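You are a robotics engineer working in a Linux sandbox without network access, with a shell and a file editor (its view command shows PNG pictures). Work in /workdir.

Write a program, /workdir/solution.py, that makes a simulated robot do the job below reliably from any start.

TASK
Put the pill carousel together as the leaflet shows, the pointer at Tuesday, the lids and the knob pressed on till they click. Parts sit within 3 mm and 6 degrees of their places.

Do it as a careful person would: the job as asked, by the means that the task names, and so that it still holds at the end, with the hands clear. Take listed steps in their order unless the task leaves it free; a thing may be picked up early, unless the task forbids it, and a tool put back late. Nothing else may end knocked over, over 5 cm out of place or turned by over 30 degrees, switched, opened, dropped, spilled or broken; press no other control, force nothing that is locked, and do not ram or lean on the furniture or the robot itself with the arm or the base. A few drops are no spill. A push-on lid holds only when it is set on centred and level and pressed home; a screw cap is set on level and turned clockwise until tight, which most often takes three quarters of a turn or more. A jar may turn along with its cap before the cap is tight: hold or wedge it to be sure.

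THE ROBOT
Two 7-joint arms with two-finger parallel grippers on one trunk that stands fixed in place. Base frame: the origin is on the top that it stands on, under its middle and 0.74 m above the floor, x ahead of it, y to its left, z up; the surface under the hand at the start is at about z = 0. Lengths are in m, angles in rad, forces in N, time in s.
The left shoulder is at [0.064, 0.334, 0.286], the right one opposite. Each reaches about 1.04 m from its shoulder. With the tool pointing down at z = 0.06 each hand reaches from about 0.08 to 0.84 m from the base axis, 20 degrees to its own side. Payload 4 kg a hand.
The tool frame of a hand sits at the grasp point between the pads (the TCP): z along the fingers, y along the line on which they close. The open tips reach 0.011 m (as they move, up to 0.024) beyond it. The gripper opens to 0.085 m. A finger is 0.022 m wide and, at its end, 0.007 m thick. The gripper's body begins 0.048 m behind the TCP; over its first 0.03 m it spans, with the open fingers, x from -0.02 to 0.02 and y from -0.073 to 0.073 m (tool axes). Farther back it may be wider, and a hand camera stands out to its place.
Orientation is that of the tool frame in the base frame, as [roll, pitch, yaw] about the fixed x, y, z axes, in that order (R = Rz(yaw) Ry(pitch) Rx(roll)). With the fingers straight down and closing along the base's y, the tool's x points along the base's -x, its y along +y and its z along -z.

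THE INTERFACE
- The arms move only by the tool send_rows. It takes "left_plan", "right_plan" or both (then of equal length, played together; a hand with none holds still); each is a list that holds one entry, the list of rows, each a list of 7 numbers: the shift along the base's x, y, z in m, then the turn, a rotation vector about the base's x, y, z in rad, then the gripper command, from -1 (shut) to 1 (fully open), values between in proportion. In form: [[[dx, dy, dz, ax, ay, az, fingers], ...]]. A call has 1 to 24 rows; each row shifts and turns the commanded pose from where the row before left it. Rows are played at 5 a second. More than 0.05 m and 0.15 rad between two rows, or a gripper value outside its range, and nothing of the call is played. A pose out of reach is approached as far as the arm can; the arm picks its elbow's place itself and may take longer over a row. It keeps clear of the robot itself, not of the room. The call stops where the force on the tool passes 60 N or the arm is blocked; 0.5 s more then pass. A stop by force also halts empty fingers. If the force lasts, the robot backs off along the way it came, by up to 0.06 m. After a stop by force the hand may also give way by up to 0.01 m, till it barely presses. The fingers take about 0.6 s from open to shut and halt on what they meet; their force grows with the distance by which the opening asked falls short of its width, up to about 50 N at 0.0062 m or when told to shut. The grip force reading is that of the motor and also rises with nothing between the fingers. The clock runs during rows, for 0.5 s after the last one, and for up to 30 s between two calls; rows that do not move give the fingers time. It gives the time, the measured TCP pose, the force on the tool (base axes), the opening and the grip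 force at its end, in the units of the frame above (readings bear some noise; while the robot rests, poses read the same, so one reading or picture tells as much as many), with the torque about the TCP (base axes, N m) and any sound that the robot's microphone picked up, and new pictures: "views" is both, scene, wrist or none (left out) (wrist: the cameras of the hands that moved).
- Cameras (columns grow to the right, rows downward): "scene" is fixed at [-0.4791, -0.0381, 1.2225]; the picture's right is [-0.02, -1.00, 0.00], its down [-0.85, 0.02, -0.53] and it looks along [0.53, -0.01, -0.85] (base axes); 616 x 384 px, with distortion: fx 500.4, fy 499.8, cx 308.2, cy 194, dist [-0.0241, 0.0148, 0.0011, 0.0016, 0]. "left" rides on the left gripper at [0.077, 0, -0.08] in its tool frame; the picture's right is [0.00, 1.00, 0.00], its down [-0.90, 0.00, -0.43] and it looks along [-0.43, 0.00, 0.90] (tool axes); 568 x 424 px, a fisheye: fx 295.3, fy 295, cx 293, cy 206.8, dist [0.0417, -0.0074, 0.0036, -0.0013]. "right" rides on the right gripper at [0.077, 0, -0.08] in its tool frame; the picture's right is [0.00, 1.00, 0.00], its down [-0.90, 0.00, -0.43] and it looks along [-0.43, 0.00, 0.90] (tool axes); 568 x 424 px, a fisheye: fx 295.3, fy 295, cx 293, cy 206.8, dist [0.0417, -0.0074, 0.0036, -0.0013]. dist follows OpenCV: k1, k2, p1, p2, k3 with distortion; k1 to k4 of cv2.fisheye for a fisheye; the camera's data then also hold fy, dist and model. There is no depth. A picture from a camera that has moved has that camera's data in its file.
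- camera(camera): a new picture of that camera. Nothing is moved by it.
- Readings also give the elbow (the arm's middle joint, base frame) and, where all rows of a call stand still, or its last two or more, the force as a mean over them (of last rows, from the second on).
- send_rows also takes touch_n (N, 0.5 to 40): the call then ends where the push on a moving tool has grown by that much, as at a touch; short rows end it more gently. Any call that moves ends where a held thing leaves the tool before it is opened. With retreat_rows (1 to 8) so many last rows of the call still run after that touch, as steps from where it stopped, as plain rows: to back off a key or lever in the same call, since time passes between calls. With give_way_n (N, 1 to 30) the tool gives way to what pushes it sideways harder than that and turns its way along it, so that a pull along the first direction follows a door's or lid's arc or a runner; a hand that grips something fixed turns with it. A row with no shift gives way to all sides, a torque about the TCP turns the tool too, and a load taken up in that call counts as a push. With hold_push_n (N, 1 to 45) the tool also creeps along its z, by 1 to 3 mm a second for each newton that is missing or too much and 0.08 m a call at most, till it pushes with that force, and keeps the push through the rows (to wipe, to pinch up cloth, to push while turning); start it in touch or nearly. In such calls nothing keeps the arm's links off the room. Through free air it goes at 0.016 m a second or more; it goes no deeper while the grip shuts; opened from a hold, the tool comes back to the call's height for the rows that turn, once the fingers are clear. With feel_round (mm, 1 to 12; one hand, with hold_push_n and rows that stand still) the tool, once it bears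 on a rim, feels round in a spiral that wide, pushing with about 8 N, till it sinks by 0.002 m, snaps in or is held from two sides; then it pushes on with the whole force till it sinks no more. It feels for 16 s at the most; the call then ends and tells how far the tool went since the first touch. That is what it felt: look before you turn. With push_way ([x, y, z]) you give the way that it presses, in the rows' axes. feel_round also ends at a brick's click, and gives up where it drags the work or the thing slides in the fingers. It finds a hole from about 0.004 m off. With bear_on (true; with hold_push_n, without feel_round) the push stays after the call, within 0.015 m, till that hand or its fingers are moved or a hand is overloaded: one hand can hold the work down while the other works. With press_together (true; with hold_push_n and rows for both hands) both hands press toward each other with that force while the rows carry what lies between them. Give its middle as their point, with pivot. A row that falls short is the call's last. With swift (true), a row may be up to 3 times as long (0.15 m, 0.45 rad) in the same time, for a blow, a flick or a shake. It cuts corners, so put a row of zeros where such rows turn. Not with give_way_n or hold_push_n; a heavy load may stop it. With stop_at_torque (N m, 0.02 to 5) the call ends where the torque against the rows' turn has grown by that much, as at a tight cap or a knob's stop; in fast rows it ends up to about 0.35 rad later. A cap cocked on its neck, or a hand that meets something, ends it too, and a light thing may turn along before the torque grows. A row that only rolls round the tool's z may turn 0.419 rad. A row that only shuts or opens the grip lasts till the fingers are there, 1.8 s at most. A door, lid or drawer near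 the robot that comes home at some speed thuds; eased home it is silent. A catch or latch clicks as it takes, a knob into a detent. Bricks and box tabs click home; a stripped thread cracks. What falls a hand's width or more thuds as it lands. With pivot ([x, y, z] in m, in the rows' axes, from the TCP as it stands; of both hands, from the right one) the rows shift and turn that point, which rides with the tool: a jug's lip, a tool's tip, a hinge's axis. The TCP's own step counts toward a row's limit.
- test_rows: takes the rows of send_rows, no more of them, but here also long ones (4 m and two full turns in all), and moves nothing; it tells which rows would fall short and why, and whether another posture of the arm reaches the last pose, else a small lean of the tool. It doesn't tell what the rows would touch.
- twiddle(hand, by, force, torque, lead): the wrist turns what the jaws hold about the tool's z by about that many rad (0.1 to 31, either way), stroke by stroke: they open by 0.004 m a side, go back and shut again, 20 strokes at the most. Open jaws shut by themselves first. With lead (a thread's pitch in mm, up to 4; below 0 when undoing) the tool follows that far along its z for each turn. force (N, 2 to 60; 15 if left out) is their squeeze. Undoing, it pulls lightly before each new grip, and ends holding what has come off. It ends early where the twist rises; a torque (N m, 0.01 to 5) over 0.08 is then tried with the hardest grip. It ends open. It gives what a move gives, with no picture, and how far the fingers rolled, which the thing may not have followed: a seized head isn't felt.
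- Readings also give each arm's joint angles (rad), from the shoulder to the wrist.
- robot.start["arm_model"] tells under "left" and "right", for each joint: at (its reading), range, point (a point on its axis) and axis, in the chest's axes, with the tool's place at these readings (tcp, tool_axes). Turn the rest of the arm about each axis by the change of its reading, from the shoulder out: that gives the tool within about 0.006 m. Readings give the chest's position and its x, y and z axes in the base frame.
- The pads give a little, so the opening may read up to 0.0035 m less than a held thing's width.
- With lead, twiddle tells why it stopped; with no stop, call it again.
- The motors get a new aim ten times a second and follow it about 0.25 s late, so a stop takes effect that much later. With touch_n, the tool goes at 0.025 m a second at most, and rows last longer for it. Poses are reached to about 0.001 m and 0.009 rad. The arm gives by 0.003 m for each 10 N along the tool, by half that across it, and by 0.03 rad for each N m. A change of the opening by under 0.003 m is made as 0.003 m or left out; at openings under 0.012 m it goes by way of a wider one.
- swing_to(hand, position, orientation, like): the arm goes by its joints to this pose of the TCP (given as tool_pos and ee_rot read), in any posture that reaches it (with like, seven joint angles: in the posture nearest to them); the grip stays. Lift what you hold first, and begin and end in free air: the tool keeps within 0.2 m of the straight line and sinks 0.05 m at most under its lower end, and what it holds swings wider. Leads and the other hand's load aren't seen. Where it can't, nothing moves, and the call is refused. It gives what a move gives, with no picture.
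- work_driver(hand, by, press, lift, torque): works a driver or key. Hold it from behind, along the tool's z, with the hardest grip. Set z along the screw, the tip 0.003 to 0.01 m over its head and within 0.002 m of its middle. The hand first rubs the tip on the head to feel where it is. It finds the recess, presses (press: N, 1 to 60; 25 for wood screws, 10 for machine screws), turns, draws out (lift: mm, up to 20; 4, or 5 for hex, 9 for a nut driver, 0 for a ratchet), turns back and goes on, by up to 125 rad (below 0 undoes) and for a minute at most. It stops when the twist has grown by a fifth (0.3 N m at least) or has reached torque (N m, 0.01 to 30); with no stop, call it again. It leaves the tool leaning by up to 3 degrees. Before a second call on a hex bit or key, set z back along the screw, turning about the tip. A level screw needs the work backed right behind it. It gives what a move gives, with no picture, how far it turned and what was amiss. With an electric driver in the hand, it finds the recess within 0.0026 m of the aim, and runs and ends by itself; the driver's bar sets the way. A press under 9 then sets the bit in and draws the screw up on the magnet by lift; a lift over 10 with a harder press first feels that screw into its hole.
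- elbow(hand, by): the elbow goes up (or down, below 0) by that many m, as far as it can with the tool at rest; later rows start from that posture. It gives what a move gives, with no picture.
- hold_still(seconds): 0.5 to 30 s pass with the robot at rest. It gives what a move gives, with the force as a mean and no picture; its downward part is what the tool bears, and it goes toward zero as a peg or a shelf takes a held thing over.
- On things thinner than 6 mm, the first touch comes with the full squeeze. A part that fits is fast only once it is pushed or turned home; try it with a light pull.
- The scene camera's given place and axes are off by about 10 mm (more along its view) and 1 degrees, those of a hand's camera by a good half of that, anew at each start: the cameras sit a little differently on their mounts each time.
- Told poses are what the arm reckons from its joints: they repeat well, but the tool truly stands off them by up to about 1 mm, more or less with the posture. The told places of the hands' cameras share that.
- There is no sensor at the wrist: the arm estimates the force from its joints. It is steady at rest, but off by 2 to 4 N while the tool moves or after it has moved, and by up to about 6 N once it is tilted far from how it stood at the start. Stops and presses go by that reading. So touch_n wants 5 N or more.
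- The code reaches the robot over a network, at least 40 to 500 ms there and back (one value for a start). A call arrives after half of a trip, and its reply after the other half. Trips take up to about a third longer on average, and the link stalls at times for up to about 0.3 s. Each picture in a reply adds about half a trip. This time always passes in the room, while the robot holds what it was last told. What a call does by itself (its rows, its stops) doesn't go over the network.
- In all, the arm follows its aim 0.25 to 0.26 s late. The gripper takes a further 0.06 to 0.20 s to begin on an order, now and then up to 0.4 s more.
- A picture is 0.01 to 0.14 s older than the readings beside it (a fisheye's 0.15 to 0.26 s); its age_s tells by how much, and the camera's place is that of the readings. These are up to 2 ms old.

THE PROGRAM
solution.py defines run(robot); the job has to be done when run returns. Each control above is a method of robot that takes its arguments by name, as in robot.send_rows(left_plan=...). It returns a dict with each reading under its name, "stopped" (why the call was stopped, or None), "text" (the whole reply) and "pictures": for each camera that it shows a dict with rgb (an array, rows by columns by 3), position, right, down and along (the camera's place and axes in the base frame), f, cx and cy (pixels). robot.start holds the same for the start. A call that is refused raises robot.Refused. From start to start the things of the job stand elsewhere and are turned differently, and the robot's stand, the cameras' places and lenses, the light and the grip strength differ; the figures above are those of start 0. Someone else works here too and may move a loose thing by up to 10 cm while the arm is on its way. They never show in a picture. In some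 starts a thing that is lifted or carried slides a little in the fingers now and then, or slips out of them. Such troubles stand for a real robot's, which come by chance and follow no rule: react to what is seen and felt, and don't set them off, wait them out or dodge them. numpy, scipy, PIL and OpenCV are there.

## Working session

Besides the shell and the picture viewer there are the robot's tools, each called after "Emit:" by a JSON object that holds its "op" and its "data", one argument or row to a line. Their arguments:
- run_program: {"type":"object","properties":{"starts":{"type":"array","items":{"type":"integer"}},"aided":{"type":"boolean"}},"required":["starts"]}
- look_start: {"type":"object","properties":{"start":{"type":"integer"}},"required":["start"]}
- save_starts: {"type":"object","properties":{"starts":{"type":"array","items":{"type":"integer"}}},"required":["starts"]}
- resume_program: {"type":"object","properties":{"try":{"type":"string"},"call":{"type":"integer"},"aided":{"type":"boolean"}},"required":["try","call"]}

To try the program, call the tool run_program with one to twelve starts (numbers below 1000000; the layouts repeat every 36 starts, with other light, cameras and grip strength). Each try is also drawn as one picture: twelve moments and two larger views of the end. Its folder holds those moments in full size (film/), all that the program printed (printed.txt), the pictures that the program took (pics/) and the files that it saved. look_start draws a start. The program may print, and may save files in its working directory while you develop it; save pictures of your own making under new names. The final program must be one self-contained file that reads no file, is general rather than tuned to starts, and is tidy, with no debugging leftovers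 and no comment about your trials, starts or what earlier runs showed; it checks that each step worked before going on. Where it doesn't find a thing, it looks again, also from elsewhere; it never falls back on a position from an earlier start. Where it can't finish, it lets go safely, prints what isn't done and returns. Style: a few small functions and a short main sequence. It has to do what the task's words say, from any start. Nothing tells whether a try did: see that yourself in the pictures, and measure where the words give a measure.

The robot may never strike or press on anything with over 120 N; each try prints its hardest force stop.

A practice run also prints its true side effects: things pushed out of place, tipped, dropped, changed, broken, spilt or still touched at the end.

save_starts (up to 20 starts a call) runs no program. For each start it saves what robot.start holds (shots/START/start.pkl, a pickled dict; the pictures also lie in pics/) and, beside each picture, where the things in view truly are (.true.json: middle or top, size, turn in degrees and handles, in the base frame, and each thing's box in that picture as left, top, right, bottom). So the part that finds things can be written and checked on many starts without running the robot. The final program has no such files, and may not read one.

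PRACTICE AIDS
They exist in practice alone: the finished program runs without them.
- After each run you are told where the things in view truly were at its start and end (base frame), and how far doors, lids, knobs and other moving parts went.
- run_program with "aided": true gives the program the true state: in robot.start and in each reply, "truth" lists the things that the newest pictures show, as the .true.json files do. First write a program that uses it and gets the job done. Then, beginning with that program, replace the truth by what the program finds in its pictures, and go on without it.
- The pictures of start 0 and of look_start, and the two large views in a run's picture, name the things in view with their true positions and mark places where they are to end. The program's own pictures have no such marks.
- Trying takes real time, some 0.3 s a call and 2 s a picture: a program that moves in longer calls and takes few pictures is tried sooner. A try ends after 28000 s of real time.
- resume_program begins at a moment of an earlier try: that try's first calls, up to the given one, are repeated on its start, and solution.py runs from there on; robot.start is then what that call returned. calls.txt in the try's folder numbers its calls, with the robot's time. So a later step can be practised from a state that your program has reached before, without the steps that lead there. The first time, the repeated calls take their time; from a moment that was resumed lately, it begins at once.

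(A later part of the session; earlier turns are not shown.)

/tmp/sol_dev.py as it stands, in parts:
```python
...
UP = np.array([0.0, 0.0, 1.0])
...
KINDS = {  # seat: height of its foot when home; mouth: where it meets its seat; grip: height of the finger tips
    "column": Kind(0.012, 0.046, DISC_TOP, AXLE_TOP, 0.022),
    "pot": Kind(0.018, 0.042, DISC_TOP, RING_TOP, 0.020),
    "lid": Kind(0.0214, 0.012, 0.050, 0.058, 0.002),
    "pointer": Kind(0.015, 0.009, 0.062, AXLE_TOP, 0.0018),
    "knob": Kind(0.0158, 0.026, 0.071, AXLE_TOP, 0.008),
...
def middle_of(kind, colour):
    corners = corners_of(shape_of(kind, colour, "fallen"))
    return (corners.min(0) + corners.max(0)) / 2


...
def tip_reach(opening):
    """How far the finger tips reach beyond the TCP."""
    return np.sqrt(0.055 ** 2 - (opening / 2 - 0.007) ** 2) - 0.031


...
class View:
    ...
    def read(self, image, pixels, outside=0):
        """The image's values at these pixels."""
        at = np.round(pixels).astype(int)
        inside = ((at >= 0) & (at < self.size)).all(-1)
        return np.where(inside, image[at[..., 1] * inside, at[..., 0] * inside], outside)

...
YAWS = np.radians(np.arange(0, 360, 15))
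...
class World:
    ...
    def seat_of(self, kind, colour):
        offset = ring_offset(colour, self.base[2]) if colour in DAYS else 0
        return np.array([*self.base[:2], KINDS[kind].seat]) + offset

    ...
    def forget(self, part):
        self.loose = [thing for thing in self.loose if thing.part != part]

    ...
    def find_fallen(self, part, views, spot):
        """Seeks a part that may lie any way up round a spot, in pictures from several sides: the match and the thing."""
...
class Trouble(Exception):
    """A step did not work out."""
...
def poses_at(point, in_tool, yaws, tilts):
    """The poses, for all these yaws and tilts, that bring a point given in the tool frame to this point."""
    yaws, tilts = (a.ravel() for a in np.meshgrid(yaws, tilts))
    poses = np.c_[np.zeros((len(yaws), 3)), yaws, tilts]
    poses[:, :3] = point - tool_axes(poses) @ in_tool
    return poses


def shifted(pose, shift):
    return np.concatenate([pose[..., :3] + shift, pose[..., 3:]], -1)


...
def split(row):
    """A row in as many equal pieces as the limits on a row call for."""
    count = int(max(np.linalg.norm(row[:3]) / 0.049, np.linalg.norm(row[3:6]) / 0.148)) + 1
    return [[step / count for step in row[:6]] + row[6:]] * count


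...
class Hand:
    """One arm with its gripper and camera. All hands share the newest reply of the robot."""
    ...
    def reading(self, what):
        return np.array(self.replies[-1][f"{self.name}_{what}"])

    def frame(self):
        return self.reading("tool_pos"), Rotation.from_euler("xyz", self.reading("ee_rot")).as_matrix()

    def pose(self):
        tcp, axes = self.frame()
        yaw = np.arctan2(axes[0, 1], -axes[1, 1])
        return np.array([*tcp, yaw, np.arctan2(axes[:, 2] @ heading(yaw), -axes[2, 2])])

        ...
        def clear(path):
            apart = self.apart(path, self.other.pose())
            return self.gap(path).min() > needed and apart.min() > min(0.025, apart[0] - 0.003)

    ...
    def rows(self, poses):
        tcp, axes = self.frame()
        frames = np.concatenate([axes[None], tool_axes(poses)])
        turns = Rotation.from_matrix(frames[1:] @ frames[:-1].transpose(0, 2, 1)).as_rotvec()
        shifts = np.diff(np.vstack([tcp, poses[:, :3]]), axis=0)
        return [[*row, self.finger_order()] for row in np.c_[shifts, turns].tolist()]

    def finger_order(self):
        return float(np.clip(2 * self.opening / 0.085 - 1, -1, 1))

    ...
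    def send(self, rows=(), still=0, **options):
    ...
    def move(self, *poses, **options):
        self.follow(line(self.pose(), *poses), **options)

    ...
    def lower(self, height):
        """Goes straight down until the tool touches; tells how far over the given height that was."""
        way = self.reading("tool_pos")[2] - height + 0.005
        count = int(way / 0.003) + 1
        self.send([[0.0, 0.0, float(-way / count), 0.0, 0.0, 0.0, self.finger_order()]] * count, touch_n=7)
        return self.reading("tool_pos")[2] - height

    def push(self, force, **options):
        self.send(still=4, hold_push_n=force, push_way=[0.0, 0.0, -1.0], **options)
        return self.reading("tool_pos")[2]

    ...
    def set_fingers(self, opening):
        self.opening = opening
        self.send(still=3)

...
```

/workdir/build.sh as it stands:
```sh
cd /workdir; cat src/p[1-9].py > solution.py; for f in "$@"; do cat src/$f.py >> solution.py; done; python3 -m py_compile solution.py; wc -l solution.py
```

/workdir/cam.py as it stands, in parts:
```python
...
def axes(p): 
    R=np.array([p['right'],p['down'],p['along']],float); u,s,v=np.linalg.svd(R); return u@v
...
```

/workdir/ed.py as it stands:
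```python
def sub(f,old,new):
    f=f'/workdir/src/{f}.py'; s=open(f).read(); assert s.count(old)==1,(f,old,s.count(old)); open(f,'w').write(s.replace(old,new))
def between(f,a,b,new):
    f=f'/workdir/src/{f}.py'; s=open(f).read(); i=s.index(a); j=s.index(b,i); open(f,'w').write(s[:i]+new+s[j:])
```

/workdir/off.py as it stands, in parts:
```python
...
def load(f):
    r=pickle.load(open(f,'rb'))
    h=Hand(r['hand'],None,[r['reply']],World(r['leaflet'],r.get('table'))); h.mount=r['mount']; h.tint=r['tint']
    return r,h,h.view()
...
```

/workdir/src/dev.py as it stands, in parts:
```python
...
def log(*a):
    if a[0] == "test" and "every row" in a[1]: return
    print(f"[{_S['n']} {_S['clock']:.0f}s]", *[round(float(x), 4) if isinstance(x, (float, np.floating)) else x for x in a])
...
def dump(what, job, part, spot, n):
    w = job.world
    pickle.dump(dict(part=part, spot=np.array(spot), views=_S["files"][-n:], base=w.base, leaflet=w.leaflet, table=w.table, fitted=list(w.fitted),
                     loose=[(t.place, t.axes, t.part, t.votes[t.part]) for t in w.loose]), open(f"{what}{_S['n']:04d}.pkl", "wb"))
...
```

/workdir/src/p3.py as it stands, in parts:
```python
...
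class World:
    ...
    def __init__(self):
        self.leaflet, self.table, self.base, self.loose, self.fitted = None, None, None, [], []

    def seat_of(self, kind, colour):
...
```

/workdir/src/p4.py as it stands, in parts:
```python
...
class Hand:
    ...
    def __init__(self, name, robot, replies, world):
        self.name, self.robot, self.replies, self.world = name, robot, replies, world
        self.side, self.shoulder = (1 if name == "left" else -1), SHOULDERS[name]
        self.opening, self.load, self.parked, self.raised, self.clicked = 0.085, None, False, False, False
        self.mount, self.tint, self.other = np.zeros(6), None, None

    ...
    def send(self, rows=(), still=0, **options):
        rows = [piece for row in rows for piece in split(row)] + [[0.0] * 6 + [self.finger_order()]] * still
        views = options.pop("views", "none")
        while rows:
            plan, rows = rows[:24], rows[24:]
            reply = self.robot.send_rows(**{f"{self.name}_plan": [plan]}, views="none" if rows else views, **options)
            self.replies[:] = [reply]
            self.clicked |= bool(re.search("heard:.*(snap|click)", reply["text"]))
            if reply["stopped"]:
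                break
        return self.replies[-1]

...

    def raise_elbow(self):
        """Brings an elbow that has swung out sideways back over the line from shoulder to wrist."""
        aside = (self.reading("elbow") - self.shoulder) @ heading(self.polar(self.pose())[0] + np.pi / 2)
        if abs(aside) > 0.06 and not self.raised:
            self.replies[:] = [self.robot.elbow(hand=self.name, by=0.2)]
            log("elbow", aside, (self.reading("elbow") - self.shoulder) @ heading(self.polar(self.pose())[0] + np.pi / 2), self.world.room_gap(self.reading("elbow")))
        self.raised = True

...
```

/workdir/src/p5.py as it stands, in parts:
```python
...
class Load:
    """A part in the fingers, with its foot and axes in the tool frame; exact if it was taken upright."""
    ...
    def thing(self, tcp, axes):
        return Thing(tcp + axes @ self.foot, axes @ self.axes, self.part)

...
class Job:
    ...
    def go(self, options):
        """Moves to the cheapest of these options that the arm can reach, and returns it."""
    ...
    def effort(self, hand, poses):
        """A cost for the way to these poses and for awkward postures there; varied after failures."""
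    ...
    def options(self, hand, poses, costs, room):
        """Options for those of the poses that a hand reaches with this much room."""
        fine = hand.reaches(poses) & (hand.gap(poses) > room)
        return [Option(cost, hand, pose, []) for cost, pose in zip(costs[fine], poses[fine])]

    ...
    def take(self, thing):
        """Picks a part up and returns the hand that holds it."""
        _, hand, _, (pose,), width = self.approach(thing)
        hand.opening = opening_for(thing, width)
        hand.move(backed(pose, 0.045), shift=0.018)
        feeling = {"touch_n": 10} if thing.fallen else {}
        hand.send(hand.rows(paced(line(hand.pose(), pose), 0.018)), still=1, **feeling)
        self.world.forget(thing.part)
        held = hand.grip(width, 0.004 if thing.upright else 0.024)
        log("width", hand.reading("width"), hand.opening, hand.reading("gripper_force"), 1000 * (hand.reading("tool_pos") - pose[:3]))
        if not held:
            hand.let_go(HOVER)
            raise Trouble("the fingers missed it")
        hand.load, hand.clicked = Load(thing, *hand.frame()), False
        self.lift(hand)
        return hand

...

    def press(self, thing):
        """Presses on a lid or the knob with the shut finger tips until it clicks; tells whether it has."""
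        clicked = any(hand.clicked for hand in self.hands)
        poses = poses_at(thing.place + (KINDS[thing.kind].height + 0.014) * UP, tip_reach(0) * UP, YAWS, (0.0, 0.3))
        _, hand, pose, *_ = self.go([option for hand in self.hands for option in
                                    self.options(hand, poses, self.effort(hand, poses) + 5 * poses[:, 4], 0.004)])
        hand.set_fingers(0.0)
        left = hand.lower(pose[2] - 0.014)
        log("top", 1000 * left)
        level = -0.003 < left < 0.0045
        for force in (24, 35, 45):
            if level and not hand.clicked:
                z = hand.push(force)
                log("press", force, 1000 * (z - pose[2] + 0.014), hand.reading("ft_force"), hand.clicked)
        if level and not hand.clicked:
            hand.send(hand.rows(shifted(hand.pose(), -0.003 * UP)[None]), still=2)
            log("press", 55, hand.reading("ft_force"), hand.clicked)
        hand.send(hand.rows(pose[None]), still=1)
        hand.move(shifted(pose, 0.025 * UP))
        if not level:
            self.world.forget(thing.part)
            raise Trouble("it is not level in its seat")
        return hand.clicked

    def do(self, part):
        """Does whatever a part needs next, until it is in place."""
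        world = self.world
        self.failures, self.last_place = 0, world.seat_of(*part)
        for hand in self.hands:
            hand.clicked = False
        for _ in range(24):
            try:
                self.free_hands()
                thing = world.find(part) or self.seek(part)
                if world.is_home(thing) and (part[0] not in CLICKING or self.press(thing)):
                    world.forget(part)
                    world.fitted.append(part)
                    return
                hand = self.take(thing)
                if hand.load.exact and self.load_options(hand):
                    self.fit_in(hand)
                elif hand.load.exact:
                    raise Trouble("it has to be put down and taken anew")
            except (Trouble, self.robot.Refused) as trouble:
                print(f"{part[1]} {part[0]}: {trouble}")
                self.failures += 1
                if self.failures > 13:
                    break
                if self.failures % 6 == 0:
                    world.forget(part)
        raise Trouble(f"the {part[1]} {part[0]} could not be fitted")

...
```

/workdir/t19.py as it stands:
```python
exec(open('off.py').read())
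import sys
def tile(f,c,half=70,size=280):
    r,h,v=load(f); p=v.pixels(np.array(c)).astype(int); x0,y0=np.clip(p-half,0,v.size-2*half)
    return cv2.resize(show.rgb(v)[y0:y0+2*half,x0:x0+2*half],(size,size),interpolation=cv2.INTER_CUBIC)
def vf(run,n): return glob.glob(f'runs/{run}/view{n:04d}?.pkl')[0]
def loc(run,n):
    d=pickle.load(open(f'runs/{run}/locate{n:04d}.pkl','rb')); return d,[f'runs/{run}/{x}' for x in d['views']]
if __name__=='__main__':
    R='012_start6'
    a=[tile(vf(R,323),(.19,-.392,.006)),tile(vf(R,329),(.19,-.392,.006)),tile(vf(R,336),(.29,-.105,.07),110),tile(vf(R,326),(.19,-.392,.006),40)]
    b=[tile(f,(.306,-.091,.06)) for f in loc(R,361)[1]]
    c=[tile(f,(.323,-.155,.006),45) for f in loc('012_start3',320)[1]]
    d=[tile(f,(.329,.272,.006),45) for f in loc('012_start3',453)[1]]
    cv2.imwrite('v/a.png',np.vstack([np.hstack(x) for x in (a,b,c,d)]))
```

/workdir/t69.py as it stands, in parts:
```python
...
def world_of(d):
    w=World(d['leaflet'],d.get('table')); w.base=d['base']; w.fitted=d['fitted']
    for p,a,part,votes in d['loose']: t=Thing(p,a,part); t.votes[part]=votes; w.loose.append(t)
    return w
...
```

```bash
cd /workdir && python3 - <<'E'
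from ed import *
between('p5','    def press(self, thing):','    def do(self, part):','''    def press(self, thing):
        """Presses on a lid or the knob with the shut finger tips; tells whether it has clicked."""
        poses = poses_at(thing.place + (KINDS[thing.kind].height + 0.014) * UP, tip_reach(0) * UP, YAWS, (0.0, 0.3))
        _, hand, pose, *_ = self.go([option for hand in self.hands for option in
                                    self.options(hand, poses, self.effort(hand, poses) + 5 * poses[:, 4], 0.004)])
        hand.set_fingers(0.0)
        level = -0.003 < hand.lower(pose[2] - 0.014) < 0.0045
        log("top", 1000 * (hand.pose()[2] - pose[2] + 0.014))
        if level:
            hand.press_home()
        hand.send(hand.rows(pose[None]), still=1)
        hand.move(shifted(pose, 0.025 * UP))
        if not level:
            self.world.forget(thing.part)
            raise Trouble("it is not level in its seat")
        return self.world.clicked

''')
sub('p5','''        self.failures, self.last_place = 0, world.seat_of(*part)
        for hand in self.hands:
            hand.clicked = False
''','''        self.failures, self.last_place, world.clicked = 0, world.seat_of(*part), False
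''')
sub('p5','hand.load, hand.clicked = Load(thing, *hand.frame()), False','hand.load, self.world.clicked = Load(thing, *hand.frame()), False')
sub('p4','self.opening, self.load, self.parked, self.raised, self.clicked = 0.085, None, False, False, False','self.opening, self.load, self.parked, self.raised = 0.085, None, False, False')
sub('p4','self.clicked |= bool','self.world.clicked |= bool')
sub('p4','''    def raise_elbow(self):''','''    def press_home(self):
        """Presses down, and then ever harder as long as there has been no click."""
        for force in (24, 35, 45):
            self.push(force)
            log("press", force, self.reading("tool_pos")[2], self.world.clicked)
            if self.world.clicked:
                return
        self.send(self.rows(shifted(self.pose(), -0.003 * UP)[None]), still=2)

    def raise_elbow(self):''')
sub('p3','''self.leaflet, self.table, self.base, self.loose, self.fitted = None, None, None, [], []''','''self.leaflet, self.table, self.base, self.loose, self.fitted = None, None, None, [], []
        self.clicked = False  # whether the part in work has been heard to click home''')
E
grep -n "clicked" src/*.py | cut -c1-140
cat > t74.py <<'E'
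# all knob locates: match and pose, with overlay
exec(open('t69.py').read().split("if __name__=='__main__':\n  rows")[0])
LOG=[]; log=lambda *a: LOG.append(a)
fs_=[f for f in sorted(glob.glob('runs/0[12]*/locate*.pkl')) if pickle.load(open(f,'rb'))['part'][0]=='knob']
k,n=int(sys.argv[1]),int(sys.argv[2]); out={}
for f in fs_[k::n]:
    d,fs=loc(f.split('/')[1],int(f[-8:-4])); rs=[load(x) for x in fs]; w=world_of(d); LOG.clear()
    m,th=w.find_fallen(d['part'],[x[2] for x in rs],d['spot'])
    L=[l for l in LOG if l[0]=='fallen'][-1]; c=th.place+th.axes@middle_of(*d['part'])
    out[f]=(m,c,th.axes,L[1])
pickle.dump(out,open(f'/tmp/knob_{sys.argv[3]}_{k}.pkl','wb'))
E
time (python3 t74.py 0 2 old & sleep 2; python3 t74.py 1 2 old; wait)
```

```text
src/p3.py:195:        self.clicked = False  # whether the part in work has been heard to click home
src/p4.py:203:            self.world.clicked |= bool(re.search("heard:.*(snap|click)", reply["text"]))
src/p4.py:251:            log("press", force, self.reading("tool_pos")[2], self.world.clicked)
src/p4.py:252:            if self.world.clicked:
src/p5.py:319:        hand.load, self.world.clicked = Load(thing, *hand.frame()), False
src/p5.py:419:        """Presses on a lid or the knob with the shut finger tips; tells whether it has clicked."""
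src/p5.py:433:        return self.world.clicked
src/p5.py:438:        self.failures, self.last_place, world.clicked = 0, world.seat_of(*part), False
real	4m26.529s
user	8m34.887s
sys	0m4.302s
```

```bash
cd /workdir && cat > src/exp3.py <<'E'


# ---- injected slips over the carousel
_X = {"armed": False, "rng": None, "count": {}}
_take = Job.take
def _exp_take(self, thing):
    _X["rng"] = rng = _X["rng"] or np.random.default_rng(int(1e4 * self.robot.start["left_tool_pos"][0]) + EXP_SEED)
    _X["armed"] = rng.random() < EXP_P.get(thing.kind, 0) * (_X["count"].get(thing.part, 0) < 1)
    return _take(self, thing)
Job.take = _exp_take
_send = Hand.send
def _exp_send(self, rows=(), still=0, **options):
    rows = list(rows)
    if self.load is None or not _X["armed"] or not rows or "touch_n" in options:
        return _send(self, rows, still, **options)
    R = np.array(rows)[:, :2]; at = self.reading("tool_pos")[:2] + np.cumsum(R, 0)
    near = np.linalg.norm(at - self.world.seat_of(*self.load.part)[:2], axis=1)
    ks = np.flatnonzero((np.linalg.norm(at - self.world.base[:2], axis=1) < 0.115) & (np.linalg.norm(R, axis=1) > 0.002) & (_X["rng"].random(len(rows)) < 0.3) | (near < 0.003))
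    if not len(ks):
        return _send(self, rows, still, **options)
    k, _X["armed"] = ks[0], False
    _X["count"][self.load.part] = 1
    wide = self.finger_order() + 2 * 0.011 / 0.085
    _send(self, [r if i < k else r[:6] + [wide] for i, r in enumerate(rows[:k + 2])] + [[0.0] * 6 + [wide]])
    reply = _send(self, still=3)
    log("DROP", self.load.part, "r %.3f z %.3f" % (np.linalg.norm(self.pose()[:2] - self.world.base[:2]), self.pose()[2]))
    self.replies[:] = [dict(reply, stopped="the held thing left the tool")]
    return self.replies[-1]
Hand.send = _exp_send
EXP_SEED, EXP_P = 2, dict(column=0.4, pot=0.12, lid=0.4, pointer=0.8, knob=0)
E
sh build.sh dev exp3
```

```text
1641 solution.py
```

Emit:
{"op": "run_program", "data": {
  "starts": [60,61,62,63,64,65,66,67,68,69,70,71],
  "aided": true
}}

```text
start 60: the program ran to its end; ended at 835 s after 537 calls; force stops 0; side effects: none; picture: runs/026_start60/film.png
truly, at the start (base frame, m): carousel base middle [0.187, 0.135, 0.04], turned 7.0 degrees; red pill pot middle [0.361, 0.071, 0.021], turned 49.0 degrees; orange pill pot middle [0.432, 0.073, 0.021], turned 114.0 degrees; yellow pill pot middle [0.404, 0.571, 0.021], turned 60.0 degrees; green pill pot middle [0.331, 0.345, 0.021], turned -125.0 degrees; blue pill pot middle [0.245, 0.304, 0.021], turned 96.0 degrees; purple pill pot middle [0.408, 0.415, 0.021], turned -27.0 degrees; pink pill pot middle [0.452, 0.214, 0.021], turned 143.0 degrees; grey column middle [0.412, 0.356, 0.023], turned 60.0 degrees; black pointer middle [0.484, -0.272, 0.005], turned -74.0 degrees; red lid middle [0.306, -0.137, 0.006], turned -88.0 degrees; orange lid middle [0.446, -0.012, 0.006], turned -22.0 degrees; yellow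 lid middle [0.37, -0.034, 0.006], turned -126.0 degrees; green lid middle [0.362, -0.229, 0.006], turned 113.0 degrees; blue lid middle [0.096, -0.04, 0.006], turned 151.0 degrees; purple lid middle [0.433, -0.122, 0.006], turned 117.0 degrees
truly, at the end (base frame, m): carousel base middle [0.187, 0.135, 0.04], turned 7.0 degrees; red pill pot middle [0.249, 0.158, 0.037], turned 47.0 degrees; orange pill pot middle [0.243, 0.1, 0.037], turned 78.0 degrees; yellow pill pot middle [0.195, 0.07, 0.037], turned 44.0 degrees; green pill pot middle [0.141, 0.089, 0.037], turned -120.0 degrees; blue pill pot middle [0.122, 0.141, 0.037], turned 37.0 degrees; purple pill pot middle [0.152, 0.191, 0.037], turned 154.0 degrees; pink pill pot middle [0.208, 0.197, 0.037], turned 173.0 degrees; grey column middle [0.187, 0.135, 0.039], turned -29.0 degrees; black pointer middle [0.484, -0.272, 0.005], turned -74.0 degrees; red lid middle [0.183, 0.096, 0.037], turned -147.0 degrees; orange lid middle [0.243, 0.1, 0.057], turned -8.0 degrees; yellow lid middle [0.195, 0.07, 0.056], turned -120.0 degrees; green lid middle [0.141, 0.089, 0.056], turned 174.0 degrees; blue lid middle [0.096, -0.04, 0.006], turned 151.0 degrees; purple lid middle [0.433, -0.122, 0.006], turned 117.0 degrees
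real 920 cpu 80

start 61: the program ran to its end; ended at 2276 s after 1383 calls; force stops 0; side effects: none; picture: runs/026_start61/film.png
truly, at the start (base frame, m): carousel base middle [0.332, 0.014, 0.04], turned 7.0 degrees; red pill pot middle [0.434, 0.273, 0.021], turned -25.0 degrees; orange pill pot middle [0.27, 0.247, 0.021], turned 84.0 degrees; yellow pill pot middle [0.255, 0.475, 0.021], turned -4.0 degrees; green pill pot middle [0.439, 0.456, 0.021], turned 121.0 degrees; blue pill pot middle [0.047, 0.14, 0.021], turned -61.0 degrees; purple pill pot middle [0.135, 0.15, 0.021], turned -150.0 degrees; pink pill pot middle [0.195, 0.362, 0.021], turned 74.0 degrees; grey column middle [0.456, 0.179, 0.023], turned -130.0 degrees; black pointer middle [0.452, -0.276, 0.005], turned 63.0 degrees; red lid middle [0.155, -0.229, 0.006], turned 112.0 degrees; orange lid middle [0.454, -0.154, 0.006], turned -28.0 degrees; yellow lid middle [0.325, -0.17, 0.006], turned -88.0 degrees; green lid middle [0.26, -0.301, 0.006], turned 86.0 degrees; blue lid middle [0.225, -0.156, 0.006], turned -2.0 degrees; purple lid middle [0.36, -0.268, 0.006], turned 36.0 degrees
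truly, at the end (base frame, m): carousel base middle [0.332, 0.013, 0.04], turned 6.0 degrees; red pill pot middle [0.395, 0.034, 0.037], turned -57.0 degrees; orange pill pot middle [0.388, -0.022, 0.037], turned -41.0 degrees; yellow pill pot middle [0.34, -0.052, 0.037], turned -20.0 degrees; green pill pot middle [0.286, -0.033, 0.037], turned 45.0 degrees; blue pill pot middle [0.267, 0.02, 0.037], turned -1.0 degrees; purple pill pot middle [0.297, 0.069, 0.037], turned -135.0 degrees; pink pill pot middle [0.354, 0.076, 0.037], turned 60.0 degrees; grey column middle [0.333, 0.013, 0.039], turned -159.0 degrees; black pointer middle [0.334, -0.003, 0.067], turned 7.0 degrees; red lid middle [0.395, 0.034, 0.056], turned 110.0 degrees; orange lid middle [0.388, -0.022, 0.056], turned -153.0 degrees; yellow lid middle [0.34, -0.052, 0.056], turned -134.0 degrees; green lid middle [0.286, -0.033, 0.056], turned 179.0 degrees; blue lid middle [0.267, 0.02, 0.056], turned 72.0 degrees; purple lid middle [0.297, 0.069, 0.056], turned 149.0 degrees
real 2370 cpu 236

start 62: the program ran to its end; ended at 2179 s after 1274 calls; force stops 0; side effects: none; picture: runs/026_start62/film.png
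truly, at the start (base frame, m): carousel base middle [0.266, -0.01, 0.04], turned 94.0 degrees; red pill pot middle [0.377, 0.314, 0.021], turned -165.0 degrees; orange pill pot middle [0.153, 0.373, 0.021], turned -160.0 degrees; yellow pill pot middle [0.251, 0.162, 0.021], turned -122.0 degrees; green pill pot middle [0.244, 0.256, 0.021], turned 132.0 degrees; blue pill pot middle [0.493, 0.368, 0.021], turned -67.0 degrees; purple pill pot middle [0.422, 0.245, 0.021], turned -108.0 degrees; pink pill pot middle [0.39, 0.409, 0.021], turned -173.0 degrees; grey column middle [0.156, 0.226, 0.023], turned 60.0 degrees; black pointer middle [0.452, -0.335, 0.005], turned 161.0 degrees; red lid middle [0.175, -0.195, 0.006], turned -77.0 degrees; orange lid middle [0.35, -0.186, 0.006], turned -104.0 degrees; yellow lid middle [0.245, -0.193, 0.006], turned -81.0 degrees; green lid middle [0.384, -0.354, 0.006], turned 89.0 degrees; blue lid middle [0.072, -0.214, 0.006], turned -22.0 degrees; purple lid middle [0.331, -0.29, 0.006], turned 0.0 degrees
truly, at the end (base frame, m): carousel base middle [0.263, -0.005, 0.04], turned 93.0 degrees; red pill pot middle [0.245, 0.059, 0.037], turned 150.0 degrees; orange pill pot middle [0.302, 0.049, 0.037], turned 155.0 degrees; yellow pill pot middle [0.33, -0.001, 0.037], turned -121.0 degrees; green pill pot middle [0.308, -0.054, 0.037], turned 125.0 degrees; blue pill pot middle [0.252, -0.07, 0.037], turned -177.0 degrees; purple pill pot middle [0.206, -0.037, 0.037], turned -153.0 degrees; pink pill pot middle [0.202, 0.02, 0.037], turned 113.0 degrees; grey column middle [0.263, -0.005, 0.039], turned 42.0 degrees; black pointer middle [0.279, -0.004, 0.067], turned 91.0 degrees; red lid middle [0.245,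 0.059, 0.056], turned -54.0 degrees; orange lid middle [0.302, 0.049, 0.056], turned -164.0 degrees; yellow lid middle [0.33, -0.001, 0.056], turned -36.0 degrees; green lid middle [0.308, -0.054, 0.056], turned -97.0 degrees; blue lid middle [0.252, -0.07, 0.056], turned -93.0 degrees; purple lid middle [0.206, -0.037, 0.056], turned 120.0 degrees
real 2233 cpu 199

start 63: the program ran to its end; ended at 1468 s after 974 calls; force stops 0; side effects: none; picture: runs/026_start63/film.png
truly, at the start (base frame, m): carousel base middle [0.285, 0.016, 0.04], turned -100.0 degrees; red pill pot middle [0.411, 0.243, 0.021], turned 115.0 degrees; orange pill pot middle [0.466, -0.018, 0.021], turned -65.0 degrees; yellow pill pot middle [0.21, 0.368, 0.021], turned 173.0 degrees; green pill pot middle [0.329, 0.411, 0.021], turned 83.0 degrees; blue pill pot middle [0.188, 0.213, 0.021], turned -108.0 degrees; purple pill pot middle [0.268, 0.193, 0.021], turned -156.0 degrees; pink pill pot middle [0.491, 0.301, 0.021], turned 152.0 degrees; grey column middle [0.134, 0.315, 0.023], turned -92.0 degrees; black pointer middle [0.45, -0.215, 0.005], turned -78.0 degrees; red lid middle [0.269, -0.239, 0.006], turned -102.0 degrees; orange lid middle [0.464, -0.1, 0.006], turned 72.0 degrees; yellow lid middle [0.275, -0.168, 0.006], turned -61.0 degrees; green lid middle [0.454, -0.322, 0.006], turned 150.0 degrees; blue lid middle [0.09, -0.198, 0.006], turned -103.0 degrees; purple lid middle [0.355, -0.206, 0.006], turned -84.0 degrees
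truly, at the end (base frame, m): carousel base middle [0.285, 0.016, 0.04], turned -100.0 degrees; red pill pot middle [0.289, -0.051, 0.037], turned 54.0 degrees; orange pill pot middle [0.236, -0.029, 0.037], turned -34.0 degrees; yellow pill pot middle [0.22, 0.027, 0.037], turned 156.0 degrees; green pill pot middle [0.253, 0.074, 0.037], turned 23.0 degrees; blue pill pot middle [0.311, 0.077, 0.037], turned -93.0 degrees; purple pill pot middle [0.349, 0.034, 0.037], turned -111.0 degrees; pink pill pot middle [0.339, -0.022, 0.037], turned 92.0 degrees; grey column middle [0.286, 0.016, 0.039], turned 141.0 degrees; black pointer middle [0.252, 0.029, 0.028], turned 26.0 degrees; red lid middle [0.289, -0.051, 0.056], turned -7.0 degrees; orange lid middle [0.236, -0.029, 0.056], turned 119.0 degrees; yellow lid middle [0.22, 0.027, 0.056], turned -121.0 degrees; green lid middle [0.253, 0.074, 0.056], turned -150.0 degrees; blue lid middle [0.311, 0.077, 0.056], turned -52.0 degrees; purple lid middle [0.349, 0.034, 0.056], turned -38.0 degrees
real 1585 cpu 146

start 64: the program ran to its end; ended at 921 s after 594 calls; force stops 0; side effects: none; picture: runs/026_start64/film.png
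truly, at the start (base frame, m): carousel base middle [0.284, 0.021, 0.04], turned 108.0 degrees; red pill pot middle [0.188, 0.216, 0.021], turned 75.0 degrees; orange pill pot middle [0.26, 0.279, 0.021], turned -114.0 degrees; yellow pill pot middle [0.514, 0.321, 0.021], turned 7.0 degrees; green pill pot middle [0.34, 0.359, 0.021], turned 107.0 degrees; blue pill pot middle [0.411, 0.291, 0.021], turned 47.0 degrees; purple pill pot middle [0.452, 0.466, 0.021], turned -148.0 degrees; pink pill pot middle [0.268, 0.198, 0.021], turned -81.0 degrees; grey column middle [0.408, 0.379, 0.023], turned 113.0 degrees; black pointer middle [0.534, -0.385, 0.005], turned 34.0 degrees; red lid middle [0.276, -0.277, 0.006], turned 178.0 degrees; orange lid middle [0.425, -0.22, 0.006], turned -122.0 degrees; yellow lid middle [0.26, -0.165, 0.006], turned -67.0 degrees; green lid middle [0.396, -0.349, 0.006], turned 19.0 degrees; blue lid middle [0.147, -0.204, 0.006], turned -88.0 degrees; purple lid middle [0.346, -0.281, 0.006], turned -102.0 degrees
truly, at the end (base frame, m): carousel base middle [0.285, 0.02, 0.04], turned 108.0 degrees; red pill pot middle [0.25, 0.077, 0.037], turned 61.0 degrees; orange pill pot middle [0.308, 0.082, 0.037], turned -144.0 degrees; yellow pill pot middle [0.348, 0.041, 0.037], turned -113.0 degrees; green pill pot middle [0.34, -0.016, 0.037], turned 32.0 degrees; blue pill pot middle [0.291, -0.046, 0.037], turned -43.0 degrees; purple pill pot middle [0.237, -0.026, 0.037], turned 124.0 degrees; pink pill pot middle [0.22, 0.029, 0.037], turned -36.0 degrees; grey column middle [0.285, 0.02, 0.039], turned 53.0 degrees; black pointer middle [0.374, -0.085, 0.005], turned 89.0 degrees; red lid middle [0.25, 0.077, 0.056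], turned -137.0 degrees; orange lid middle [0.308, 0.082, 0.056], turned -122.0 degrees; yellow lid middle [0.348, 0.041, 0.056], turned -6.0 degrees; green lid middle [0.34, -0.016, 0.056], turned 108.0 degrees; blue lid middle [0.291, -0.046, 0.056], turned -88.0 degrees; purple lid middle [0.237, -0.026, 0.056], turned -42.0 degrees
real 1034 cpu 78

start 65: the program ran to its end; ended at 898 s after 598 calls; force stops 0; side effects: none; picture: runs/026_start65/film.png
truly, at the start (base frame, m): carousel base middle [0.256, 0.018, 0.04], turned -85.0 degrees; red pill pot middle [0.242, 0.378, 0.021], turned 97.0 degrees; orange pill pot middle [0.353, 0.266, 0.021], turned 106.0 degrees; yellow pill pot middle [0.328, 0.177, 0.021], turned 78.0 degrees; green pill pot middle [0.09, 0.141, 0.021], turned 23.0 degrees; blue pill pot middle [0.447, 0.22, 0.021], turned 12.0 degrees; purple pill pot middle [0.352, 0.39, 0.021], turned -150.0 degrees; pink pill pot middle [0.44, -0.029, 0.021], turned -45.0 degrees; grey column middle [0.419, 0.372, 0.023], turned 67.0 degrees; black pointer middle [0.495, -0.305, 0.005], turned -116.0 degrees; red lid middle [0.175, -0.261, 0.006], turned 171.0 degrees; orange lid middle [0.435, -0.152, 0.006], turned 62.0 degrees; yellow lid middle [0.27, -0.162, 0.006], turned -77.0 degrees; green lid middle [0.406, -0.381, 0.006], turned 170.0 degrees; blue lid middle [0.087, -0.089, 0.006], turned 90.0 degrees; purple lid middle [0.301, -0.27, 0.006], turned -140.0 degrees
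truly, at the end (base frame, m): carousel base middle [0.256, 0.018, 0.04], turned -85.0 degrees; red pill pot middle [0.276, -0.044, 0.037], turned 22.0 degrees; orange pill pot middle [0.219, -0.036, 0.037], turned 16.0 degrees; yellow pill pot middle [0.19, 0.013, 0.037], turned 112.0 degrees; green pill pot middle [0.21, 0.067, 0.037], turned 7.0 degrees; blue pill pot middle [0.265, 0.083, 0.037], turned 42.0 degrees; purple pill pot middle [0.312, 0.052, 0.037], turned 150.0 degrees; pink pill pot middle [0.318, -0.005, 0.037], turned -90.0 degrees; grey column middle [0.255, 0.019, 0.039], turned 8.0 degrees; black pointer middle [0.24, 0.017, 0.067], turned -86.0 degrees; red lid middle [0.276, -0.044, 0.056], turned -124.0 degrees; orange lid middle [0.219, -0.036, 0.056], turned 31.0 degrees; yellow lid middle [0.19, 0.013, 0.056], turned -2.0 degrees; green lid middle [0.21, 0.067, 0.056], turned -115.0 degrees; blue lid middle [0.265, 0.083, 0.056], turned 149.0 degrees; purple lid middle [0.312, 0.052, 0.056], turned 152.0 degrees
real 1016 cpu 43

start 66: the program ran to its end; ended at 2660 s after 1674 calls; force stops 0; side effects: pot lid wed on the floor; picture: runs/026_start66/film.png
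truly, at the start (base frame, m): carousel base middle [0.272, 0.028, 0.04], turned -91.0 degrees; red pill pot middle [0.526, 0.237, 0.021], turned 82.0 degrees; orange pill pot middle [0.1, 0.155, 0.021], turned 5.0 degrees; yellow pill pot middle [0.24, 0.327, 0.021], turned 41.0 degrees; green pill pot middle [0.311, 0.489, 0.021], turned 123.0 degrees; blue pill pot middle [0.477, 0.336, 0.021], turned 170.0 degrees; purple pill pot middle [0.222, 0.2, 0.021], turned 35.0 degrees; pink pill pot middle [0.459, -0.087, 0.021], turned 110.0 degrees; grey column middle [0.458, 0.462, 0.023], turned -98.0 degrees; black pointer middle [0.439, -0.354, 0.005], turned 24.0 degrees; red lid middle [0.087, -0.196, 0.006], turned -70.0 degrees; orange lid middle [0.455, -0.213, 0.006], turned -28.0 degrees; yellow lid middle [0.354, -0.171, 0.006], turned -46.0 degrees; green lid middle [0.356, -0.316, 0.006], turned 80.0 degrees; blue lid middle [0.237, -0.165, 0.006], turned 105.0 degrees; purple lid middle [0.253, -0.257, 0.006], turned -63.0 degrees
truly, at the end (base frame, m): carousel base middle [0.272, 0.028, 0.04], turned -91.0 degrees; red pill pot middle [0.286, -0.037, 0.037], turned 52.0 degrees; orange pill pot middle [0.229, -0.022, 0.037], turned -86.0 degrees; yellow pill pot middle [0.206, 0.03, 0.037], turned 42.0 degrees; green pill pot middle [0.49, 0.339, 0.021], turned 80.0 degrees; blue pill pot middle [0.289, 0.092, 0.037], turned 119.0 degrees; purple pill pot middle [0.332, 0.056, 0.037], turned 60.0 degrees; pink pill pot middle [0.33, -0.002, 0.037], turned 110.0 degrees; grey column middle [0.272, 0.028, 0.039], turned 22.0 degrees; black pointer middle [0.439, -0.354, 0.005], turned 24.0 degrees; red lid middle [0.087, -0.196, 0.006], turned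 -70.0 degrees; orange lid middle [0.455, -0.213, 0.006], turned -28.0 degrees; yellow lid middle [0.354, -0.171, 0.006], turned -46.0 degrees; blue lid middle [0.237, -0.165, 0.006], turned 105.0 degrees; purple lid middle [0.253, -0.257, 0.006], turned -63.0 degrees; pink lid middle [0.288, -0.375, 0.006], turned 0.0 degrees
real 2635 cpu 382

start 67: the program ran to its end; ended at 1788 s after 1113 calls; force stops 0; side effects: none; picture: runs/026_start67/film.png
truly, at the start (base frame, m): carousel base middle [0.2, 0.07, 0.04], turned -90.0 degrees; red pill pot middle [0.14, 0.45, 0.021], turned 26.0 degrees; orange pill pot middle [-0.03, 0.242, 0.021], turned -123.0 degrees; yellow pill pot middle [0.148, 0.387, 0.021], turned -21.0 degrees; green pill pot middle [0.36, 0.527, 0.021], turned -37.0 degrees; blue pill pot middle [0.294, 0.232, 0.021], turned -85.0 degrees; purple pill pot middle [0.252, 0.318, 0.021], turned -180.0 degrees; pink pill pot middle [0.358, 0.164, 0.021], turned -103.0 degrees; grey column middle [0.112, 0.222, 0.023], turned -85.0 degrees; black pointer middle [0.4, -0.337, 0.005], turned 132.0 degrees; red lid middle [0.058, -0.111, 0.006], turned -73.0 degrees; orange lid middle [0.327, -0.101, 0.006], turned -22.0 degrees; yellow lid middle [0.247, -0.118, 0.006], turned 72.0 degrees; green lid middle [0.265, -0.327, 0.006], turned 17.0 degrees; blue lid middle [0.167, -0.103, 0.006], turned -80.0 degrees; purple lid middle [0.265, -0.25, 0.006], turned -50.0 degrees
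truly, at the end (base frame, m): carousel base middle [0.2, 0.07, 0.04], turned -90.0 degrees; red pill pot middle [0.214, 0.005, 0.037], turned -95.0 degrees; orange pill pot middle [0.158, 0.019, 0.037], turned -30.0 degrees; yellow pill pot middle [0.134, 0.07, 0.037], turned -52.0 degrees; green pill pot middle [0.159, 0.122, 0.037], turned -172.0 degrees; blue pill pot middle [0.215, 0.135, 0.037], turned -69.0 degrees; purple pill pot middle [0.26, 0.099, 0.037], turned 135.0 degrees; pink pill pot middle [0.26, 0.041, 0.037], turned 1.0 degrees; grey column middle [0.2, 0.07, 0.039], turned -99.0 degrees; black pointer middle [0.184, 0.07, 0.067], turned -90.0 degrees; red lid middle [0.214, 0.005, 0.056], turned -104.0 degrees; orange lid middle [0.158, 0.019, 0.056], turned -53.0 degrees; yellow lid middle [0.134, 0.07, 0.056], turned -153.0 degrees; green lid middle [0.159, 0.122, 0.056], turned -16.0 degrees; blue lid middle [0.215, 0.135, 0.056], turned -64.0 degrees; purple lid middle [0.26, 0.099, 0.056], turned 85.0 degrees
real 1938 cpu 165

start 68: the program ran to its end; ended at 1705 s after 1138 calls; force stops 0; side effects: none; picture: runs/026_start68/film.png
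truly, at the start (base frame, m): carousel base middle [0.229, 0.058, 0.04], turned -177.0 degrees; red pill pot middle [0.082, 0.228, 0.021], turned 1.0 degrees; orange pill pot middle [0.331, 0.238, 0.021], turned -154.0 degrees; yellow pill pot middle [0.263, 0.307, 0.021], turned 47.0 degrees; green pill pot middle [0.421, 0.285, 0.021], turned 119.0 degrees; blue pill pot middle [0.494, 0.366, 0.021], turned 143.0 degrees; purple pill pot middle [0.264, 0.44, 0.021], turned 102.0 degrees; pink pill pot middle [0.462, 0.133, 0.021], turned 81.0 degrees; grey column middle [0.526, 0.224, 0.023], turned 180.0 degrees; black pointer middle [0.395, -0.366, 0.005], turned 171.0 degrees; red lid middle [0.083, -0.17, 0.006], turned -121.0 degrees; orange lid middle [0.432, -0.217, 0.006], turned 161.0 degrees; yellow lid middle [0.426, -0.131, 0.006], turned -76.0 degrees; green lid middle [0.276, -0.375, 0.006], turned -21.0 degrees; blue lid middle [0.241, -0.153, 0.006], turned 175.0 degrees; purple lid middle [0.29, -0.291, 0.006], turned -65.0 degrees
truly, at the end (base frame, m): carousel base middle [0.229, 0.058, 0.04], turned -177.0 degrees; red pill pot middle [0.166, 0.039, 0.037], turned -105.0 degrees; orange pill pot middle [0.176, 0.097, 0.037], turned -140.0 degrees; yellow pill pot middle [0.225, 0.124, 0.037], turned 2.0 degrees; green pill pot middle [0.278, 0.103, 0.037], turned 74.0 degrees; blue pill pot middle [0.295, 0.048, 0.037], turned 53.0 degrees; purple pill pot middle [0.262, 0.001, 0.037], turned 11.0 degrees; pink pill pot middle [0.204, -0.003, 0.037], turned 52.0 degrees; grey column middle [0.229, 0.058, 0.039], turned -127.0 degrees; black pointer middle [0.203, 0.05, 0.021], turned 38.0 degrees; red lid middle [0.166, 0.039, 0.056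], turned -15.0 degrees; orange lid middle [0.176, 0.097, 0.056], turned 132.0 degrees; yellow lid middle [0.225, 0.124, 0.056], turned -76.0 degrees; green lid middle [0.278, 0.103, 0.056], turned 8.0 degrees; blue lid middle [0.295, 0.048, 0.056], turned -105.0 degrees; purple lid middle [0.262, 0.001, 0.056], turned -80.0 degrees
real 1850 cpu 166

start 69: the program ran to its end; ended at 1268 s after 757 calls; force stops 0; side effects: none; picture: runs/026_start69/film.png
truly, at the start (base frame, m): carousel base middle [0.192, 0.052, 0.04], turned 0.0 degrees; red pill pot middle [0.342, 0.216, 0.021], turned -112.0 degrees; orange pill pot middle [0.201, 0.353, 0.021], turned 25.0 degrees; yellow pill pot middle [0.362, 0.362, 0.021], turned 74.0 degrees; green pill pot middle [0.281, 0.391, 0.021], turned -62.0 degrees; blue pill pot middle [0.019, 0.179, 0.021], turned 175.0 degrees; purple pill pot middle [0.016, 0.432, 0.021], turned 175.0 degrees; pink pill pot middle [0.347, 0.098, 0.021], turned 49.0 degrees; grey column middle [0.264, 0.317, 0.023], turned -108.0 degrees; black pointer middle [0.375, -0.233, 0.005], turned -68.0 degrees; red lid middle [-0.023, -0.166, 0.006], turned -83.0 degrees; orange lid middle [0.337, -0.134, 0.006], turned -123.0 degrees; yellow lid middle [0.17, -0.11, 0.006], turned 109.0 degrees; green lid middle [0.269, -0.34, 0.006], turned 128.0 degrees; blue lid middle [0.035, -0.096, 0.006], turned 15.0 degrees; purple lid middle [0.114, -0.201, 0.006], turned -102.0 degrees
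truly, at the end (base frame, m): carousel base middle [0.192, 0.052, 0.04], turned 0.0 degrees; red pill pot middle [0.257, 0.067, 0.037], turned -112.0 degrees; orange pill pot middle [0.244, 0.011, 0.037], turned -4.0 degrees; yellow pill pot middle [0.192, -0.014, 0.037], turned -150.0 degrees; green pill pot middle [0.141, 0.01, 0.037], turned -148.0 degrees; blue pill pot middle [0.128, 0.066, 0.037], turned -110.0 degrees; purple pill pot middle [0.164, 0.111, 0.037], turned 40.0 degrees; pink pill pot middle [0.221, 0.112, 0.037], turned -26.0 degrees; grey column middle [0.192, 0.051, 0.039], turned -167.0 degrees; black pointer middle [0.192, 0.036, 0.067], turned 1.0 degrees; red lid middle [0.257, 0.067, 0.056], turned 15.0 degrees; orange lid middle [0.244, 0.011, 0.056], turned -93.0 degrees; yellow lid middle [0.192, -0.014, 0.056], turned 140.0 degrees; green lid middle [0.141, 0.01, 0.056], turned 118.0 degrees; blue lid middle [0.128, 0.066, 0.056], turned 113.0 degrees; purple lid middle [0.164, 0.111, 0.056], turned 153.0 degrees
real 1374 cpu 83

start 70: the program ran to its end; ended at 1326 s after 855 calls; force stops 0; side effects: none; picture: runs/026_start70/film.png
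truly, at the start (base frame, m): carousel base middle [0.307, 0.119, 0.04], turned -91.0 degrees; red pill pot middle [0.393, 0.53, 0.021], turned -67.0 degrees; orange pill pot middle [0.406, 0.321, 0.021], turned 85.0 degrees; yellow pill pot middle [0.584, 0.455, 0.021], turned 126.0 degrees; green pill pot middle [0.222, 0.308, 0.021], turned 134.0 degrees; blue pill pot middle [0.22, 0.56, 0.021], turned 178.0 degrees; purple pill pot middle [0.231, 0.484, 0.021], turned -60.0 degrees; pink pill pot middle [0.448, 0.436, 0.021], turned 164.0 degrees; grey column middle [0.14, 0.145, 0.023], turned -179.0 degrees; black pointer middle [0.584, -0.161, 0.005], turned 117.0 degrees; red lid middle [0.116, -0.066, 0.006], turned -7.0 degrees; orange lid middle [0.416, -0.081, 0.006], turned -140.0 degrees; yellow lid middle [0.343, -0.031, 0.006], turned 2.0 degrees; green lid middle [0.444, -0.171, 0.006], turned 90.0 degrees; blue lid middle [0.247, -0.075, 0.006], turned 77.0 degrees; purple lid middle [0.272, -0.189, 0.006], turned 104.0 degrees
truly, at the end (base frame, m): carousel base middle [0.307, 0.119, 0.04], turned -91.0 degrees; red pill pot middle [0.32, 0.055, 0.037], turned 174.0 degrees; orange pill pot middle [0.264, 0.069, 0.037], turned 85.0 degrees; yellow pill pot middle [0.241, 0.121, 0.037], turned 6.0 degrees; green pill pot middle [0.267, 0.171, 0.037], turned 118.0 degrees; blue pill pot middle [0.323, 0.183, 0.037], turned 102.0 degrees; purple pill pot middle [0.367, 0.146, 0.037], turned -120.0 degrees; pink pill pot middle [0.366, 0.089, 0.037], turned 105.0 degrees; grey column middle [0.307, 0.119, 0.039], turned 167.0 degrees; black pointer middle [0.29, 0.12, 0.067], turned -92.0 degrees; red lid middle [0.32, 0.055, 0.056], turned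 -2.0 degrees; orange lid middle [0.264, 0.069, 0.056], turned -154.0 degrees; yellow lid middle [0.241, 0.121, 0.056], turned -179.0 degrees; green lid middle [0.267, 0.171, 0.056], turned 75.0 degrees; blue lid middle [0.323, 0.183, 0.056], turned 92.0 degrees; purple lid middle [0.367, 0.146, 0.056], turned 65.0 degrees
real 1475 cpu 104

start 71: the program ran to its end; ended at 1761 s after 1001 calls; force stops 0; side effects: none; picture: runs/026_start71/film.png
truly, at the start (base frame, m): carousel base middle [0.291, 0.034, 0.04], turned 82.0 degrees; red pill pot middle [0.305, 0.34, 0.021], turned -8.0 degrees; orange pill pot middle [0.227, 0.341, 0.021], turned -45.0 degrees; yellow pill pot middle [0.349, 0.409, 0.021], turned -2.0 degrees; green pill pot middle [0.341, 0.247, 0.021], turned 95.0 degrees; blue pill pot middle [0.067, 0.163, 0.021], turned 157.0 degrees; purple pill pot middle [0.441, 0.306, 0.021], turned -59.0 degrees; pink pill pot middle [0.157, 0.397, 0.021], turned -175.0 degrees; grey column middle [0.4, 0.188, 0.023], turned -99.0 degrees; black pointer middle [0.466, -0.261, 0.005], turned 123.0 degrees; red lid middle [0.142, -0.219, 0.006], turned -51.0 degrees; orange lid middle [0.393, -0.173, 0.006], turned -116.0 degrees; yellow lid middle [0.325, -0.153, 0.006], turned -87.0 degrees; green lid middle [0.33, -0.358, 0.006], turned 108.0 degrees; blue lid middle [0.113, -0.082, 0.006], turned 45.0 degrees; purple lid middle [0.307, -0.228, 0.006], turned -112.0 degrees
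truly, at the end (base frame, m): carousel base middle [0.291, 0.034, 0.04], turned 82.0 degrees; red pill pot middle [0.286, 0.1, 0.037], turned -43.0 degrees; orange pill pot middle [0.34, 0.079, 0.037], turned -89.0 degrees; yellow pill pot middle [0.357, 0.025, 0.037], turned -141.0 degrees; green pill pot middle [0.325, -0.023, 0.037], turned 65.0 degrees; blue pill pot middle [0.268, -0.026, 0.037], turned 142.0 degrees; purple pill pot middle [0.229, 0.015, 0.037], turned -134.0 degrees; pink pill pot middle [0.237, 0.071, 0.037], turned 154.0 degrees; grey column middle [0.291, 0.034, 0.039], turned 83.0 degrees; black pointer middle [0.307, 0.032, 0.067], turned 82.0 degrees; red lid middle [0.286, 0.1, 0.056], turned 0.0 degrees; orange lid middle [0.34, 0.079, 0.056], turned -89.0 degrees; yellow lid middle [0.357, 0.025, 0.056], turned 41.0 degrees; green lid middle [0.325, -0.023, 0.056], turned -147.0 degrees; blue lid middle [0.268, -0.026, 0.056], turned 75.0 degrees; purple lid middle [0.229, 0.015, 0.056], turned -119.0 degrees
real 1904 cpu 133
```

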